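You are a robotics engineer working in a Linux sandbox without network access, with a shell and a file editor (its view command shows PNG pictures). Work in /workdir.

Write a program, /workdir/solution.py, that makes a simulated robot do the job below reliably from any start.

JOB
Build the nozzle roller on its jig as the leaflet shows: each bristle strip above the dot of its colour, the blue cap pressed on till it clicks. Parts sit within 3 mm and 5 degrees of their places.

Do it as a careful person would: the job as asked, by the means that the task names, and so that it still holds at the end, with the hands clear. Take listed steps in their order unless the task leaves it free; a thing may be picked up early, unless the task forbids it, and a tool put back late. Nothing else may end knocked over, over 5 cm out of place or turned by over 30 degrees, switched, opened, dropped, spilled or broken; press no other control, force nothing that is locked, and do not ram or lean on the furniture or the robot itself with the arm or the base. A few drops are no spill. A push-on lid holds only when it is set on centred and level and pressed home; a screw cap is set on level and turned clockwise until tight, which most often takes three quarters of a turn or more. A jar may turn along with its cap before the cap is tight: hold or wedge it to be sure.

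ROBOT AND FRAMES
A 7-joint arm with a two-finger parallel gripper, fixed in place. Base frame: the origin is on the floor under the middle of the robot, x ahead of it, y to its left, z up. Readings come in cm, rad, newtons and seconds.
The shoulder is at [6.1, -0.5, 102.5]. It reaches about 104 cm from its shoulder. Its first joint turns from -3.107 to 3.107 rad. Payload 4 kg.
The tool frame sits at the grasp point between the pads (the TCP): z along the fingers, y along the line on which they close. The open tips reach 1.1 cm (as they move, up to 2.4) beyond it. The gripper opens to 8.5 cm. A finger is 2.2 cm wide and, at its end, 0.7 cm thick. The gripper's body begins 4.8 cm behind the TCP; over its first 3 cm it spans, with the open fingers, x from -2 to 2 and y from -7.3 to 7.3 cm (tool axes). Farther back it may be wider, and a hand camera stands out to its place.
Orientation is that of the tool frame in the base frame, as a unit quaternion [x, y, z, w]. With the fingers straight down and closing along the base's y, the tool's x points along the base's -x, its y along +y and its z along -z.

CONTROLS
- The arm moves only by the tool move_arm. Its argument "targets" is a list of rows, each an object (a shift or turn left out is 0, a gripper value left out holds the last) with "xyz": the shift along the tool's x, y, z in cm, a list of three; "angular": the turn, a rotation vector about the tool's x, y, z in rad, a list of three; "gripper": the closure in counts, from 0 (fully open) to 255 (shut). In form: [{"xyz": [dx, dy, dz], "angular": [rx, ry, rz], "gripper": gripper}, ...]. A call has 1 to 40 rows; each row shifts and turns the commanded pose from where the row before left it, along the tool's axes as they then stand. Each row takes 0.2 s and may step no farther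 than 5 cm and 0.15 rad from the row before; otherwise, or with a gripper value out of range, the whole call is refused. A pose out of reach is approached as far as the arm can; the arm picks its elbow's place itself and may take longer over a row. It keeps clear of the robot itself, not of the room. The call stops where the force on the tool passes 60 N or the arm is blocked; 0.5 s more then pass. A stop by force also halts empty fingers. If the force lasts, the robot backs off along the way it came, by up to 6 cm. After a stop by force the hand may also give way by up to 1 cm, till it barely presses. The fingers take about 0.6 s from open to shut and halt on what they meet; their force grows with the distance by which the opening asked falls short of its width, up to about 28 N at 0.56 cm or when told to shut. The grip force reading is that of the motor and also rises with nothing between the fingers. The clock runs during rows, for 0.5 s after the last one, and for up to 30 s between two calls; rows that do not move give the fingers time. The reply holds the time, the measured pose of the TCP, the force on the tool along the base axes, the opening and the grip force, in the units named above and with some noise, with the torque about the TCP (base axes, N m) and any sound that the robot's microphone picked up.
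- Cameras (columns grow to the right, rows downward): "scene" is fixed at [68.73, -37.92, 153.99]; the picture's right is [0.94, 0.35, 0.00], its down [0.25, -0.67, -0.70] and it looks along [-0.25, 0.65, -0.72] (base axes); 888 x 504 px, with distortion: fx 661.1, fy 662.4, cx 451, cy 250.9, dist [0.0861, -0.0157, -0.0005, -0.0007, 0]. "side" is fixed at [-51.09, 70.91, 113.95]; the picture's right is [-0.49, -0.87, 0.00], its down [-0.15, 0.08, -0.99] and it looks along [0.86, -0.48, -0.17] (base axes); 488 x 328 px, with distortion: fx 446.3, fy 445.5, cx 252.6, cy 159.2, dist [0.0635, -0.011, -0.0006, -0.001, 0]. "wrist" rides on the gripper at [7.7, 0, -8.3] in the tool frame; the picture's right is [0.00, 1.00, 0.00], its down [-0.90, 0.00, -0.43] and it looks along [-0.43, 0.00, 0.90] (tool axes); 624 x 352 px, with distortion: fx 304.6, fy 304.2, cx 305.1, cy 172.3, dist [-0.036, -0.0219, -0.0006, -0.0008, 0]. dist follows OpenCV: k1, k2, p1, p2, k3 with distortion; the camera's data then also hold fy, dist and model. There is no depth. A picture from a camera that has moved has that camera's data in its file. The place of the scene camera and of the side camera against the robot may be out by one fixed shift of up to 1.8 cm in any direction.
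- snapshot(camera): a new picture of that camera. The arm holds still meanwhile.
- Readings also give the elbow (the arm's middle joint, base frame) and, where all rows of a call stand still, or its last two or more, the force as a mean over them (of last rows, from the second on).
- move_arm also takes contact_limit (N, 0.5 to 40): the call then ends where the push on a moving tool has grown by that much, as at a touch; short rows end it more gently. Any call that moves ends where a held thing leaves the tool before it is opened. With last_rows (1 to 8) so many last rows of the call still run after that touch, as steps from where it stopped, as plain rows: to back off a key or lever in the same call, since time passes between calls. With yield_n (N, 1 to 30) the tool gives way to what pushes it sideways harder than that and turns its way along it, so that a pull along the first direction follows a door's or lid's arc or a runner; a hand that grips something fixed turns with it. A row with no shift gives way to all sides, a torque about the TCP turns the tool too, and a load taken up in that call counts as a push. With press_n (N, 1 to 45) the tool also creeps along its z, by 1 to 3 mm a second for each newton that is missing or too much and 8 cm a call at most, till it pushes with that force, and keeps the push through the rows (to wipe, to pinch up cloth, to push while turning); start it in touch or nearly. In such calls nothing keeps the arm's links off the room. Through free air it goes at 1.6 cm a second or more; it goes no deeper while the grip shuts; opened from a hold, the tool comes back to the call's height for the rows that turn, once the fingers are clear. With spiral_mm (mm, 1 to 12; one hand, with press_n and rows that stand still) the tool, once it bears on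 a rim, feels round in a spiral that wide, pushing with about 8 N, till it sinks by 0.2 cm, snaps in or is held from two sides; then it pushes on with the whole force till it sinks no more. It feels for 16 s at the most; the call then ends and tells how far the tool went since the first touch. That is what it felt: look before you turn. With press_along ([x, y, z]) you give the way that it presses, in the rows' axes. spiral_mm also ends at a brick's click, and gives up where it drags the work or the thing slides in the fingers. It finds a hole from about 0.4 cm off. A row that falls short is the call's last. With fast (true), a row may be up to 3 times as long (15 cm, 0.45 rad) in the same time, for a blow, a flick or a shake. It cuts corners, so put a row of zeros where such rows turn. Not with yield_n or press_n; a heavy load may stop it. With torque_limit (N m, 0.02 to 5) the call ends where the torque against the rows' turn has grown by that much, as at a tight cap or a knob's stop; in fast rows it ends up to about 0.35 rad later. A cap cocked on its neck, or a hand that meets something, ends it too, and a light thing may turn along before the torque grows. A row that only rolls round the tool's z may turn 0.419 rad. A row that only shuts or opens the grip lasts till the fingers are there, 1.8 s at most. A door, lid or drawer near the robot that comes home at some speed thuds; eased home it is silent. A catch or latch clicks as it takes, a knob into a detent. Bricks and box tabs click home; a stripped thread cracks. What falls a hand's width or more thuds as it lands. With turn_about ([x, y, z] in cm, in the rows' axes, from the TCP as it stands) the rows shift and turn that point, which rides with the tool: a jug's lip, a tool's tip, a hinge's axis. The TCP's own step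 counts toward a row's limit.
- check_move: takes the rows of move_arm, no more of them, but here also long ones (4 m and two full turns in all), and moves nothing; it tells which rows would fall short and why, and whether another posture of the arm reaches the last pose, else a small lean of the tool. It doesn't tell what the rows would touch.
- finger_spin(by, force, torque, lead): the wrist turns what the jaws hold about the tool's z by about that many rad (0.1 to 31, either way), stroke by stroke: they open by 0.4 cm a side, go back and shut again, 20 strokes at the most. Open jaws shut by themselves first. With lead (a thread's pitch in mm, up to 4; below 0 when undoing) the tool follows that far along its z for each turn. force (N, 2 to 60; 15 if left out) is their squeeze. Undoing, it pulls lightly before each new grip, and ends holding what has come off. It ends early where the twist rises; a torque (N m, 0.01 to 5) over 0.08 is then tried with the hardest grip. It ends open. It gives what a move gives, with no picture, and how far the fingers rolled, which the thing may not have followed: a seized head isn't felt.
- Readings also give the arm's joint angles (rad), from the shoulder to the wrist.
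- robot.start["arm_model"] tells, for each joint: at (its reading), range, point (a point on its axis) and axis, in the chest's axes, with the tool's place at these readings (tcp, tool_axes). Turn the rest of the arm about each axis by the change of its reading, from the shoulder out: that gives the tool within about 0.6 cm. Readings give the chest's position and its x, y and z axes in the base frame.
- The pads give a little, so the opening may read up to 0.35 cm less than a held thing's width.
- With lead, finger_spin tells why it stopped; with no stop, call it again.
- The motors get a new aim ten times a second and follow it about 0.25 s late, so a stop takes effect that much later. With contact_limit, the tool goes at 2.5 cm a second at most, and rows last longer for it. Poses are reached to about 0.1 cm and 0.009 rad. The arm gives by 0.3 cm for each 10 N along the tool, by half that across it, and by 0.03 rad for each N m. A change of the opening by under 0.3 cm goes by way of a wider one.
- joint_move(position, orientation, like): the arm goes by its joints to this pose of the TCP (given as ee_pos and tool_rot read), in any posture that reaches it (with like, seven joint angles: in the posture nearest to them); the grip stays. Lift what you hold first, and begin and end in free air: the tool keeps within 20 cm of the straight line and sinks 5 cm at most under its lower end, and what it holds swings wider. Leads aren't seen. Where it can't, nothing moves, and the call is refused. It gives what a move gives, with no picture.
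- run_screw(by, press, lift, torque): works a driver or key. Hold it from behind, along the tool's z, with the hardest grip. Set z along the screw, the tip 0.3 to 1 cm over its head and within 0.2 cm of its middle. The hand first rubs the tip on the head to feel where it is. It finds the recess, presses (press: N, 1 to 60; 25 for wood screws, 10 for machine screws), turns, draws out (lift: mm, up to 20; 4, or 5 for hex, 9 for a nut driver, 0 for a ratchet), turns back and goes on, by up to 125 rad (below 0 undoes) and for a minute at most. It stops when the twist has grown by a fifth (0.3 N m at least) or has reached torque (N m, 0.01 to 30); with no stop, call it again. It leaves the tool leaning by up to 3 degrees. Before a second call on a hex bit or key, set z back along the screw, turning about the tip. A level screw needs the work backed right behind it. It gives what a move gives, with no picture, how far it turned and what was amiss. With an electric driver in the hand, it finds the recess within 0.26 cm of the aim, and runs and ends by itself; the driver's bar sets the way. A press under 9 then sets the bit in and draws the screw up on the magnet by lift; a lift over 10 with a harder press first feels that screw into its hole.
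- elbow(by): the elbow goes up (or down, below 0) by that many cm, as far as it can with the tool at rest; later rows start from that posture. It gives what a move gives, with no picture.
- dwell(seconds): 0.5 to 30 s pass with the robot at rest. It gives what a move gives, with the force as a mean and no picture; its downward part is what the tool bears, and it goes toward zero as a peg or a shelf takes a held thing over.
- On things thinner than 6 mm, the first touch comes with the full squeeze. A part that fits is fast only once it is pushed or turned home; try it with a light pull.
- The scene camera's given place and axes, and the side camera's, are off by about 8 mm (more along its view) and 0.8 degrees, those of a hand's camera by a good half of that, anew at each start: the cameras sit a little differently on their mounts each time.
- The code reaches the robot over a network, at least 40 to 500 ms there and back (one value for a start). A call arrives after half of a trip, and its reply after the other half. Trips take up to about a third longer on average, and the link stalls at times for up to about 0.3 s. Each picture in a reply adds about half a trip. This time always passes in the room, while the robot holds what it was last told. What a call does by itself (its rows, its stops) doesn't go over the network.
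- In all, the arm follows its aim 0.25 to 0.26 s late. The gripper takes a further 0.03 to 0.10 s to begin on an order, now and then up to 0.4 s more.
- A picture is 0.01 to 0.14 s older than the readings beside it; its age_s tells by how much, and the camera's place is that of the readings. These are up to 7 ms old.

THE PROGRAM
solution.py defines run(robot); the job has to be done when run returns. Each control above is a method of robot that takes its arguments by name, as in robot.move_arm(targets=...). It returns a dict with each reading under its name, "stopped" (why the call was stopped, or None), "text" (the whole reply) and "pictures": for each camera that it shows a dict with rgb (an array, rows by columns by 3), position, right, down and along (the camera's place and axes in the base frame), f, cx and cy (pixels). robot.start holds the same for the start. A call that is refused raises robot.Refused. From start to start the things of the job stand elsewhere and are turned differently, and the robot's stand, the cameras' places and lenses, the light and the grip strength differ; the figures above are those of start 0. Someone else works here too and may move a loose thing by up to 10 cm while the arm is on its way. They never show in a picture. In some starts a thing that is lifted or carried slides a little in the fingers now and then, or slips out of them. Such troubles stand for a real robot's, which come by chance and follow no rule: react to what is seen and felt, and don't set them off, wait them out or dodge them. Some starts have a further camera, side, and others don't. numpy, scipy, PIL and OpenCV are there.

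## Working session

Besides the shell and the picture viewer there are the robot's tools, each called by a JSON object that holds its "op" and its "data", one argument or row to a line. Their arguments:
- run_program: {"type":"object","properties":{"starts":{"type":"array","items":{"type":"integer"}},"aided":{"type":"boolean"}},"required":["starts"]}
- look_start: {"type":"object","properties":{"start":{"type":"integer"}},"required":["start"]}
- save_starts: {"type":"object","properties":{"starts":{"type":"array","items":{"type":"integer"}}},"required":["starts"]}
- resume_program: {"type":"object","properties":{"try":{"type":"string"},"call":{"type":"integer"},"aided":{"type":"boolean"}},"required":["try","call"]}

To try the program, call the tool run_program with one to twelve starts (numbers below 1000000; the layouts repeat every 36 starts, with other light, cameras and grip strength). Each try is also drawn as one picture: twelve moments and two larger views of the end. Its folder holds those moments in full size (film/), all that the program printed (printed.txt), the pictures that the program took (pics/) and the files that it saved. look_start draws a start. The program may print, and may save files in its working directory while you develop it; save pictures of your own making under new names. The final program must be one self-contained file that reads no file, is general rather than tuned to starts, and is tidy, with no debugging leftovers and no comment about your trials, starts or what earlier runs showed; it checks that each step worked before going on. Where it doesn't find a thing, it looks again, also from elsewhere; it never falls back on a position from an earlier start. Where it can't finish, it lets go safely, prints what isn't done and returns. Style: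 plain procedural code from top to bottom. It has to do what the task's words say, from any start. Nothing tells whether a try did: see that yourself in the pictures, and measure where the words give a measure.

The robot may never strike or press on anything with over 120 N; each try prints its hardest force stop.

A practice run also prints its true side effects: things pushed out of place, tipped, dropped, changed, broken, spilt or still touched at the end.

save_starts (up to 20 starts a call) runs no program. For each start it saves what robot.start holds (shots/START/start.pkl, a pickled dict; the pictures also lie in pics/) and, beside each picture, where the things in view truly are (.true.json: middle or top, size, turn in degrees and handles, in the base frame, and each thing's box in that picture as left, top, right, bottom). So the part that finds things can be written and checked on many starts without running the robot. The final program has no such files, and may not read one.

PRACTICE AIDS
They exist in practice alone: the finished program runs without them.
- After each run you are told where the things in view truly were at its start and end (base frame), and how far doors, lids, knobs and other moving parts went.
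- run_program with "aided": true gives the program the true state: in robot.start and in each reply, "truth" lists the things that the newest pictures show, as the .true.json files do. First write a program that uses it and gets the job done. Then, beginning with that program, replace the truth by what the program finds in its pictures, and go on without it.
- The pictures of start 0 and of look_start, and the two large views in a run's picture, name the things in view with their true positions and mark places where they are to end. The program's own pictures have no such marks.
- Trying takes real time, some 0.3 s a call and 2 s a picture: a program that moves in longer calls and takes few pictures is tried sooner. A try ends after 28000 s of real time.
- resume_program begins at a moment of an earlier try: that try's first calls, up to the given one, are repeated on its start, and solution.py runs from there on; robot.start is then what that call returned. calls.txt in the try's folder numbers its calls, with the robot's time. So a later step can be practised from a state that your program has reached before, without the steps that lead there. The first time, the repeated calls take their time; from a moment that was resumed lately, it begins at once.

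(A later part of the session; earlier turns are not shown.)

```bash
cd /workdir; cat > nn.sh <<'E'
#!/bin/bash
grep -v 'strip yellow\|strip green\|tray\|^ \|^Runt\|^$' /workdir/runs/$1/notes.txt | sed 's/np.float64//g; s/  */ /g' | cut -c1-260
E
chmod +x nn.sh; ./nn.sh 012_start0; echo; ./nn.sh 012_start30 | grep -A99 discs; echo; ./nn.sh 012_start24 | tail -12
```

```text
[18 34s] jig 760 0.182 [-0.203 -0.108 0.104 0.001 0.003 0.003 59.373 22.665 71.994 0.782]
[18 34s] leaflet at 14.162 0.328 0.573
[20 44s] take 0 yellow [0. 0. 0.] [(16.6), (18.6), (9.4), (13.8)]
[23 50s] strip fit 3.6 9.948 0.023 0.72 [-0.031 -0.034 -0.001] [-0.002 0. -0.003]
[27 58s] gripped 0.38 [0.2, -0.9, -0.2] [ 0.031 0.073 -0.113]
[30 69s] strip fit 0 10.685 0.248 0.768 [ 0.075 -0.025 -0.001] [ 0.001 0.005 -0. ]
[35 79s] depth 1.229 [-0.073 -0.065 -1.229] [0.918 0.356 0.4 ]
[36 86s] slid 0.005 [0.8, 0.6, 1.1] 0.38
[40 91s] take 1 yellow [0. 0. 0.] [(13.5), (11.9), (7.2), (11.4)]
[43 101s] strip fit 3.6 10.624 0.164 0.66 [-0.028 0.012 0.002] [-0.002 0. -0.001]
[47 109s] gripped 0.41 [0.3, 0.7, 1.4] [-0.005 -0.134 -0.005]
[50 116s] strip fit 0 11.394 0.344 0.946 [ 0.038 0.035 -0.006] [ 0.001 0.006 -0.001]
[55 126s] depth 1.531 [-0.088 -0.029 -1.531] [0.069 0.637 0.1 ]
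[56 133s] slid 0.012 [0.0, 0.8, 5.2] 0.41
[60 139s] take 2 green [0. 0. 0.] [(21.3), (21.2), (5.6), (9.7)]
[63 144s] strip fit 3.6 6.162 0.001 0.84 [ 0.093 -0.042 0. ] [-0.005 0. -0.004]
[67 153s] gripped 0.41 [-0.6, 0.8, -0.1] [-0.157 0.051 0.036]
[71 168s] strip fit 0 7.489 0.15 0.946 [-0.042 -0.004 -0.004] [-0.002 -0.006 -0.001]
[76 177s] depth 1.374 [-0.002 0.023 -1.374] [-0.495 0.069 0.3 ]
[77 184s] slid 0.001 [-0.2, -0.4, 3.1] 0.41
[81 189s] take 3 green [0. 0. 0.] [(18.3), (16.6), (11.1), (15.6)]
[85 202s] strip fit 3.6 6.196 0. 0.96 [ 0.118 -0.04 0. ] [-0.001 0. -0.005]
[89 210s] gripped 0.39 [0.1, 0.5, 0.2] [-0.084 -0.07 -0.004]
[92 219s] strip fit 0 6.057 0.091 0.821 [ 0.021 -0.035 -0.005] [-0.001 -0.003 0. ]
[97 228s] depth 1.196 [-0.039 -0.073 -1.196] [-0.144 0.707 0. ]
[98 235s] slid -0.016 [0.5, -0.5, -0.6] 0.39
[109 258s] discs 3 {'guard': [(1.0, [-17.7, 15.9])], 'pulley': [(1.0, [10.0, 1.8])], 'bearing': [(1.0, [8.5, 6.5]), (0.77, [-28.9, -32.5])], 'cap': [(1.0, [-13.3, -10.6])]}
[109 258s] plan guard [-17.68 15.862 0. ] ((0.12744656300866086), ((-2.792526803190927), (0.0), 5.5))
[112 270s] close look [array([-17.75, 15.86, 0. ])]
[112 270s] disc fit guard 0.839 [-0.08 0.001 0.003] [-0. -0. 0.]
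[116 278s] gripped 4.03 [-0.6, 0.0, -0.2] [-0.022 -0.013 -0.018]
[119 286s] disc fit guard 0.911 [ 0.011 -0.023 0.037] [ 0. 0.002 -0. ]
[124 295s] depth 1.231 [-0.024 0.055 -1.231] [ 0.242 -2.834 0. ]
[125 298s] slid 0.059 [-1.0, 3.2, 0.5] 4.03
[128 302s] disc fit guard 0.732 [ 0.011 -0.05 0.003] [0. 0. 0.]
[128 302s] SHOWS ('guard', 14.2) True
[128 302s] plan pulley [9.963 1.767 0. ] ((2.0284392432530916), ((0.3490658503988659), (0.0), 4.22))
[131 317s] close look [array([10.01, 1.78, 0. ])]
[131 317s] disc fit pulley 0.875 [ 0.015 -0.012 0.002] [ 0. -0. 0.]
[135 325s] gripped 2.85 [-0.5, 0.1, -0.7] [ 0.072 -0.019 -0.017]
[138 332s] disc fit pulley 0.911 [-0.056 0.032 -0.005] [ 0. -0.005 0. ]
[143 341s] depth 0.063 [ 0.049 0.045 -0.063] [-0.237 0.21 0.3 ]
[146 344s] disc fit pulley 0.839 [ 0.005 0.019 -0.018] [ 0. -0.003 0. ]
[151 352s] depth 0.017 [ 0.051 0.051 -0.017] [ 0.596 -0.233 -0.3 ]
[152 352s] STOP stopped in row 3: it sank and bears again, or is held from two sides; the commanded pose is now the measured one
[152 357s] spiral [-0.015 0.015 -2.736] : [-0.01, 0.01, 102.47]
chest axes: [[1.0, 0.0, 0.0], [0.0, 1.0, 0.0], [0.0, 0.0, 1.0]]
stopped in row 3: it sank and bears again, or is held from two sides; the commanded pose is now the measured one
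[153 359s] slid 0.064 [-0.3, -0.7, 0.1] 2.85
[156 363s] disc fit pulley 0.75 [-0.011 0.007 0.002] [ 0. 0. -0.]
[156 363s] SHOWS ('pulley', 15.1) True
[156 363s] plan bearing [8.48 6.534 0. ] ((0.9894590620339831), ((0.6981317007977318), (0.0), 3.6))
[160 380s] close look [array([8.49, 6.53, 0. ])]
[160 380s] disc fit bearing 0.629 [ 0.072 0.068 -0.001] [ 0. -0. 0.]
[164 388s] gripped 2.07 [-0.4, 0.7, -0.1] [-0.099 0.019 -0.084]
[167 395s] disc fit bearing 0.457 [ 0.078 -0.023 -0.031] [ 0. 0.002 -0. ]
[172 404s] depth 1.191 [ 0.03 -0.021 -1.191] [ 1.894 -0.114 0.8 ]
[173 406s] slid -0.03 [3.3, 1.9, 0.1] 2.07
[176 410s] disc fit bearing 0.471 [-0.09 -0.06 -0. ] [-0. 0. 0.]
[176 410s] SHOWS ('bearing', 16.3) True
[176 410s] plan cap [-13.252 -10.608 0. ] ((0.0008215099921588865), ((1.0471975511965976), (0.0), 4.4399999999999995))
[179 416s] close look [array([-13.36, -10.73, 0. ])]
[179 416s] disc fit cap 0.976 [ 0.051 -0.017 -0.002] [ 0. -0. -0.]
[183 425s] gripped 3.01 [0.0, -0.1, -0.9] [ 0.053 -0.053 0.046]
[186 432s] disc fit cap 0.81 [ 0.049 0.011 -0.062] [ 0. 0.005 -0. ]
[191 442s] depth 1.095 [-0.005 0.026 -1.095] [ 0.2 -0.7 0. ]
[192 444s] slid -0.115 [-1.0, 0.4, 0.8] 3.01
[195 447s] disc fit cap 0.714 [-0.032 -0.099 -0.001] [ 0. -0. -0.]
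[195 447s] SHOWS ('cap', 16.7) True
[200 455s] HEARD snap
[200 457s] press 12 [0.147 0.015 0.01 ] [-3.5, -0.2, 11.3]
[201 460s] press 20 [ 0.147 0.018 -0.01 ] [-3.2, -0.8, 19.6]
[202 462s] press 30 [ 0.154 0.025 -0.02 ] [-7.1, -2.9, 30.3]
[204 466s] CRASH Traceback (most recent call last):

[109 226s] discs 3 {'guard': [(1.0, [-16.0, 2.0])], 'pulley': [(0.99, [11.3, 9.3])], 'bearing': [(0.79, [0.4, 20.8]), (0.64, [-28.8, -32.4])], 'cap': [(1.0, [10.0, -2.3])]}
[109 226s] plan guard [-16.024 2.01 0. ] ((0.001146051300676887), ((-0.3490658503988659), (0.0), 5.5))
[112 235s] close look [array([-16.07, 1.97, 0. ])]
[112 235s] disc fit guard 0.964 [-0.032 -0.017 0.003] [-0. -0. 0.]
[116 242s] gripped 4.08 [-0.1, -0.1, -0.4] [ 0.055 0.079 -0.015]
[119 248s] disc fit guard 0.839 [ 0.026 -0.052 0.031] [ 0. -0.002 0. ]
[124 256s] depth 1.156 [-0.024 -0.021 -1.156] [-0.46 0.196 -0.3 ]
[125 258s] slid 0.024 [0.2, -0.9, 0.7] 4.08
[128 261s] disc fit guard 0.732 [-0.025 0.02 0.004] [-0. -0. 0.]
[128 261s] SHOWS ('guard', 14.2) True
[128 261s] plan pulley [11.268 9.283 0. ] ((0.8687721482855176), ((1.0471975511965976), (0.08726646259971647), 4.22))
[132 275s] close look [array([11.23, 9.27, 0. ])]
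[132 275s] disc fit pulley 0.786 [ 0.019 -0.001 0.003] [ 0. -0. 0.]
[136 282s] gripped 2.88 [0.6, -0.4, -0.2] [ 0.031 -0.004 0.1 ]
[139 288s] disc fit pulley 0.839 [ 0.014 -0.009 0.01 ] [-0. -0.003 0. ]
[144 295s] depth 1.27 [-0.027 0.035 -1.27 ] [ 0.664 -0.547 -0.4 ]
[145 296s] slid 0.011 [-1.7, -0.8, 3.9] 2.88
[148 300s] disc fit pulley 0.536 [-0.057 -0.061 0.002] [-0. -0. 0.]
[148 300s] SHOWS ('pulley', 15.1) True
[148 300s] plan bearing [ 0.448 20.756 0. ] ((0.08983375785239578), ((2.2689280275926285), (0.0), 3.6))
[151 308s] close look [array([ 0.5 , 20.15, 0. ])]
[151 308s] disc fit bearing 0.429 [ 0.359 0.261 -0.001] [ 0. -0. -0.]
[155 314s] gripped 2.15 [-0.7, 0.3, 0.3] [-0.096 0.047 -0.03 ]
[158 321s] disc fit bearing 0.514 [ 0.247 0.021 -0.016] [ 0. -0.001 -0. ]
[163 328s] depth 1.296 [ 0.022 0.005 -1.296] [ 0.283 -1.273 -1. ]
[164 330s] slid 0.004 [0.1, 0.6, 0.6] 2.15
[167 333s] disc fit bearing 0.386 [ 0.102 -0.172 -0.001] [-0. 0. 0.]
[167 333s] SHOWS ('bearing', 16.3) False
[167 333s] plan cap [10.042 -2.327 0. ] ((1.067708682468291), ((1.3962634015954636), (0.08726646259971647), 4.4399999999999995))
[170 342s] close look [array([10. , -2.42, 0. ])]
[170 342s] disc fit cap 0.929 [ 0.072 -0. -0.003] [ 0. -0. 0.]
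[174 349s] gripped 3.01 [0.0, -0.5, 0.0] [ 0.095 0.006 -0.066]
[177 355s] disc fit cap 0.857 [ 0.049 -0.01 -0.062] [ 0. 0.009 -0. ]
[182 362s] depth 1.324 [ 0.014 -0.076 -1.324] [0.928 0.373 0.7 ]
[183 363s] slid -0.143 [-1.0, -0.4, 4.5] 3.01
[186 367s] disc fit cap 0.762 [ 0.061 -0.113 -0. ] [-0. -0. -0.]
[186 367s] SHOWS ('cap', 16.7) True
[191 372s] HEARD snap
[191 375s] press 12 [ 0.061 -0.027 0.053] [-2.3, -0.8, 10.2]
[192 377s] press 20 [ 0.077 -0.019 0.043] [-5.2, -1.4, 20.0]
[193 379s] press 30 [ 0.081 -0.022 0.023] [-8.0, -1.8, 29.3]
[195 382s] CRASH Traceback (most recent call last):

[64 128s] strip fit 3.6 5.868 0.002 0.66 [ 0.069 -0.004 -0.002] [-0.001 -0. -0.003]
[68 134s] gripped 0.41 [0.5, -1.3, -0.8] [ 0.026 0.007 -0.003]
[72 148s] strip fit 0 6.235 0.157 0.768 [ 0.211 -0.043 -0.011] [-0.001 -0.04 -0. ]
[77 154s] strip fit 0 6.277 0.067 0.839 [-0.01 -0.019 -0.009] [-0. 0.004 0. ]
[82 162s] depth 1.231 [-0.109 0.02 -1.231] [-0.919 0.212 -0.4 ]
[83 164s] slid 8.494 [-2.9, -1.3, 0.2] 0.41
[85 166s] slid 7.995 [-1.1, -0.7, -1.4] 0.41
[87 169s] slid 7.488 [-1.3, -1.8, -2.9] 0.41
[89 171s] slid 6.69 [-2.2, -2.7, -1.2] 0.41
[91 174s] slid 6.269 [-1.6, -0.8, -1.0] 0.41
[100 191s] pushed True 0.209
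[100 191s] CRASH Traceback (most recent call last):
```

```bash
cd /workdir && wc -l src/*.py && cat src/10_head.py src/15_const.py src/20_geom.py src/30_pics.py src/35_fit.py
```

```text
   13 src/10_head.py
   35 src/15_const.py
   74 src/20_geom.py
  111 src/30_pics.py
   26 src/35_fit.py
   97 src/40_room.py
  164 src/50_move.py
  282 src/60_survey.py
  151 src/70_strips.py
  240 src/80_discs.py
   10 src/90_run.py
 1203 total
"""Builds the nozzle roller: four bristle strips, guard, pulley, bearing and cap.

Lengths are in cm, angles in rad, forces in N. A pose is a pair (position, rotation matrix).
"""
import itertools

import cv2
import numpy as np
from scipy import ndimage
from scipy.optimize import least_squares
from scipy.spatial.transform import Rotation

ORIGIN, UP = np.zeros(3), np.array([0.0, 0.0, 1.0])

# Sizes of the workpieces and fixtures; heights count from the bench top.
BENCH_HEIGHT = 72.0             # first guess only, the jig fit measures it
PLATE_HALF, PLATE_TOP = 5.5, 1.2
DOT_CIRCLE, DOT_RADIUS = 3.7, 0.81
CORE_RADIUS, CORE_FOOT, CORE_TOP = 1.77, 2.2, 14.2
SHAFT_RADIUS, SHAFT_TOP = 0.4, 17.9
SLOT_FLOOR, SLOT_HALF, NECK_HALF = 0.92, 0.467, 0.25
STRIP_LENGTH, STRIP_DEPTH, FOOT_HALF, FOOT_THICK, WEB_HALF = 11.9, 2.3, 0.41, 0.23, 0.21
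STRIP_RADIUS = 0.98             # from the core's axis to the back of a seated strip
RACK_TOP, RACK_STRIP_TOP = 3.6, 12.5
LEAFLET_HALF, LEAFLET_TOP, LEAFLET_SLOPE, LEAFLET_FOOT = 21.2, 29.7, 0.32, 12.0
LEAFLET_MARK = np.array([1.45, -10.1, 4.8])   # the blue middle of its top view, from the middle of its lower edge
DISCS = {"guard": {"radius": 2.05, "height": 0.9, "seat": 14.2, "rings": [0.43]},
         "pulley": {"radius": 1.41, "height": 1.2, "seat": 15.1, "rings": [0.43]},
         "bearing": {"radius": 1.1, "height": 0.8, "seat": 16.3, "rings": [0.6, 0.93]},
         "cap": {"radius": 1.52, "height": 1.8, "seat": 16.5, "rings": []}}
CAP_CLICK = 0.2                 # how much higher the cap rests before it is pressed home

# Hue, spread of hue (degrees) and least saturation.
COLOURS = {"purple": (270, 24, 0.3), "blue": (220, 20, 0.42), "green": (135, 38, 0.3),
           "yellow": (49, 12, 0.61), "red": (358, 14, 0.45)}

# The wrist camera in the tool frame, and how far its view is tipped toward the fingers.
CAMERA_PLACE, CAMERA_TIP = np.array([7.7, 0.0, -8.3]), np.radians(25.5)

LOOK_HEIGHT = 6.0               # how far above its grasp the hand stops to look at a part
PLAN_STEP = 0.15                # grid of the bench plan on which the round parts are sought

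job = {}                        # the robot, its last reply and all that has been measured


def need(condition, trouble):
    if not condition:
        raise RuntimeError(trouble)


# ---------------------------------------------------------------- geometry

def turn(vector):
    return Rotation.from_rotvec(vector).as_matrix()


def turn_of(matrix):
    return Rotation.from_matrix(matrix).as_rotvec()


def unit(vectors):
    return vectors / np.maximum(np.linalg.norm(vectors, axis=-1, keepdims=True), 1e-9)


def wrap(angle):
    return (angle + np.pi) % (2 * np.pi) - np.pi


def toward(angle):
    """Level unit vector(s) at this angle from the base's x."""
    return np.stack([np.cos(angle), np.sin(angle), np.zeros_like(angle, float)], -1)


def bearing_of(vector):
    return np.arctan2(vector[1], vector[0])


def placed(points, pose):
    return points @ pose[1].T + pose[0]


def moved(pose, change):
    """The pose shifted and turned in its own axes."""
    return pose[0] + pose[1] @ change[:3], pose[1] @ turn(change[3:])


def raised(pose, height):
    return pose[0] + height * UP, pose[1]


def chained(outer, inner):
    """The inner pose, given in the outer one's frame, in the frame of the outer one's parent."""
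    return placed(inner[0], outer), outer[1] @ inner[1]


def inverse(pose):
    return -pose[1].T @ pose[0], pose[1].T


def hand_down(heading, lean=0.0):
    """Fingers down, the camera looking toward heading; lean tips the fingers that way too."""
    return turn(heading * UP) @ turn([0.0, -lean, 0.0]) @ np.diag([-1.0, 1.0, -1.0])


def lattice(*axes):
    return np.stack(np.meshgrid(*axes, indexing="ij"), -1).reshape(-1, len(axes)).astype(float)


def circle(radius, height, count):
    """Points and tangents of a level circle."""
    angles = (np.arange(count) + 0.5) * 2 * np.pi / count
    return radius * toward(angles) + height * UP, toward(angles + np.pi / 2)


def segment(start, end, count):
    """Points and tangents of a straight edge."""
    start, end = np.array(start, float), np.array(end, float)
    return np.linspace(start, end, count), np.tile(unit(end - start), (count, 1))


def joined(pieces):
    return tuple(np.concatenate(column) for column in zip(*pieces))


# ---------------------------------------------------------------- pictures

def camera_of(picture):
    axes = np.array([picture["right"], picture["down"], picture["along"]], float).T
    lens = np.array([[picture["f"], 0, picture["cx"]], [0, picture.get("fy", picture["f"]), picture["cy"]], [0, 0, 1]])
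    return {"rgb": np.asarray(picture["rgb"], np.float32), "position": np.array(picture["position"], float),
            "axes": axes, "lens": lens, "dist": np.array(picture.get("dist", np.zeros(5)), float)}


def remounted(cam, mount):
    """The camera shifted and turned, in its own axes, by the error of its mount."""
    return dict(cam, position=cam["position"] + cam["axes"] @ mount[:3], axes=cam["axes"] @ turn(mount[3:6]))


def project(cam, points):
    """Pixels of the points; those behind or far beside the camera land far outside the picture."""
    local = (points - cam["position"]) @ cam["axes"]
    depth = np.maximum(local[..., 2], 1e-3)
    x, y = local[..., 0] / depth, local[..., 1] / depth
    square = x * x + y * y
    k1, k2, p1, p2, k3 = cam["dist"]
    held = np.minimum(square, 2.2)
    gain = 1 + held * (k1 + held * (k2 + held * k3))
    inside = square < 2.2
    bent = np.stack([x * gain + inside * (2 * p1 * x * y + p2 * (square + 2 * x * x)),
                     y * gain + inside * (p1 * (square + 2 * y * y) + 2 * p2 * x * y)], -1)
    return np.clip(bent * np.diag(cam["lens"])[:2] + cam["lens"][:2, 2], -5000, 5000)


def point_at_height(cam, pixel, height):
    flat = cv2.undistortPoints(np.array([[pixel]], float), cam["lens"], cam["dist"])[0, 0]
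    ray = cam["axes"] @ np.append(flat, 1.0)
    return cam["position"] + ray * (height - cam["position"][2]) / min(ray[2], -0.02)


def sample(image, pixels):
    """The image's values at these pixels; zero outside it."""
    flat = pixels.reshape(-1, 2).astype(np.float32)
    count = len(flat)
    flat = np.vstack([flat, np.zeros((-count % 1000, 2), np.float32)]).reshape(-1, 1000, 2)
    values = cv2.remap(np.asarray(image, np.float32), flat, None, cv2.INTER_LINEAR)
    return values.reshape(-1, *image.shape[2:])[:count].reshape(pixels.shape[:-1] + image.shape[2:])


def in_frame(cam, pixels, margin=4):
    rows, columns = cam["rgb"].shape[:2]
    return np.all((pixels > margin) & (pixels < np.array([columns, rows]) - 1 - margin), -1)


def colour_map(cam, name):
    """How surely each pixel has this colour, from 0 to 1."""
    hue, saturation, value = cv2.split(cv2.cvtColor(cam["rgb"], cv2.COLOR_RGB2HSV))
    middle, spread, least = COLOURS[name]
    off = np.abs((hue - middle + 180) % 360 - 180)
    return (np.clip((spread - off) / 4 + 0.5, 0, 1) * np.clip((saturation - least) / 0.12 + 0.5, 0, 1)
            * np.clip((value - 18) / 12, 0, 1))


def blobs(weights, least):
    """Label picture and (label, middle pixel, area) of the patches with at least so many pixels."""
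    count, labels, stats, middles = cv2.connectedComponentsWithStats((weights > 0.5).astype(np.uint8))
    return labels, [(i, middles[i], stats[i, 4]) for i in range(1, count) if stats[i, 4] >= least]


def outline_mask(cam, points):
    """The pixels that the convex body round these points covers."""
    mask = np.zeros(cam["rgb"].shape[:2], np.uint8)
    ahead = points[(points - cam["position"]) @ cam["axes"][:, 2] > 1]
    if len(ahead) > 2:
        cv2.fillConvexPoly(mask, cv2.convexHull(np.round(project(cam, ahead)).astype(np.int32)), 1)
    return mask


def image_normals(cam, points, tangents):
    pixels = project(cam, points)
    along = unit(project(cam, points + 0.02 * tangents) - pixels)
    return pixels, along, along[..., ::-1] * [1, -1]


def nearest_edges(cam, points, tangents, reach):
    """For each model point: the strongest edge across it within reach pixels, its normal and its contrast."""
    pixels, along, normal = image_normals(cam, points, tangents)
    steps = np.arange(-reach - 1.5, reach + 1.51, 0.25)
    line = pixels[:, None] + steps[None, :, None] * normal[:, None]
    profile = np.mean([sample(cam["rgb"], line + side * along[:, None]) for side in (-0.7, 0, 0.7)], 0)
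    slope = np.linalg.norm(profile[:, 6:] - profile[:, :-6], axis=2)
    steps = steps[3:-3]
    peak = np.argmax((slope * (1 - 0.25 * (steps / reach) ** 2))[:, 3:-3], 1) + 3
    near = np.take_along_axis(slope, peak[:, None] + np.arange(-3, 4), 1)
    weights = np.maximum(near - 0.75 * near[:, 3:4], 0) + 1e-6
    offset = steps[peak] + 0.25 * (weights @ np.arange(-3, 4)) / weights.sum(1)
    contrast = near[:, 3] * (near[:, 3] > np.maximum(near[:, 0], near[:, 6])) * in_frame(cam, pixels)
    return pixels + offset[:, None] * normal, normal, contrast


def colour_balance(rgb):
    """Gains that make the picture's bright, plain surfaces grey."""
    pixels = rgb[::3, ::3].reshape(-1, 3) + 1
    light = pixels.mean(1)
    chosen = (light > np.percentile(light, 45)) & (pixels.max(1) < 253)
    if chosen.sum() < 100:
        return np.ones(3, np.float32)
    return (1 / np.median(pixels[chosen] / light[chosen, None], 0)).astype(np.float32)


def unhidden(cam, names):
    """The pixels that neither the fingers nor these obstacles cover."""
    covered = sum(outline_mask(cam, block_corners(job["blocks"][name])) for name in names if name in job["blocks"])
    return (cam["free"] & (covered == 0)).astype(np.float32)


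def overlays(cam, points, pose, changes):
    """The pixels of the points for each of these changes to their pose."""
    return project(cam, placed(np.einsum("cij,nj->cni", turn(changes[:, 3:]), points) + changes[:, None, :3], pose))


def fit_outline(cam, outline, start, spread, clear):
    """Pulls the outline from the start pose onto the picture's edges; spread tells how free each way is.

    Returns the pose and the share of the outline that lies on edges.
    """
    points, tangents = outline
    change = np.zeros(6)
    for reach in (3.5, 2.0, 1.5):
        pose = moved(start, change)
        edges, normals, contrast = nearest_edges(cam, placed(points, pose), tangents @ pose[1].T, reach)
        good = (contrast > 9) & (sample(clear, edges) > 0.9)

        def misfit(change):
            across = np.sum((project(cam, placed(points, moved(start, change))) - edges) * normals, 1)[good]
            return np.concatenate([0.5 * np.sign(across) * np.sqrt(np.log1p((across / 0.5) ** 2)), 0.6 * change / spread])

        fit = least_squares(misfit, change, x_scale=spread)
        change = fit.x
    return moved(start, change), np.sum(np.abs(fit.fun[:-6]) < 0.55) / len(points)
```

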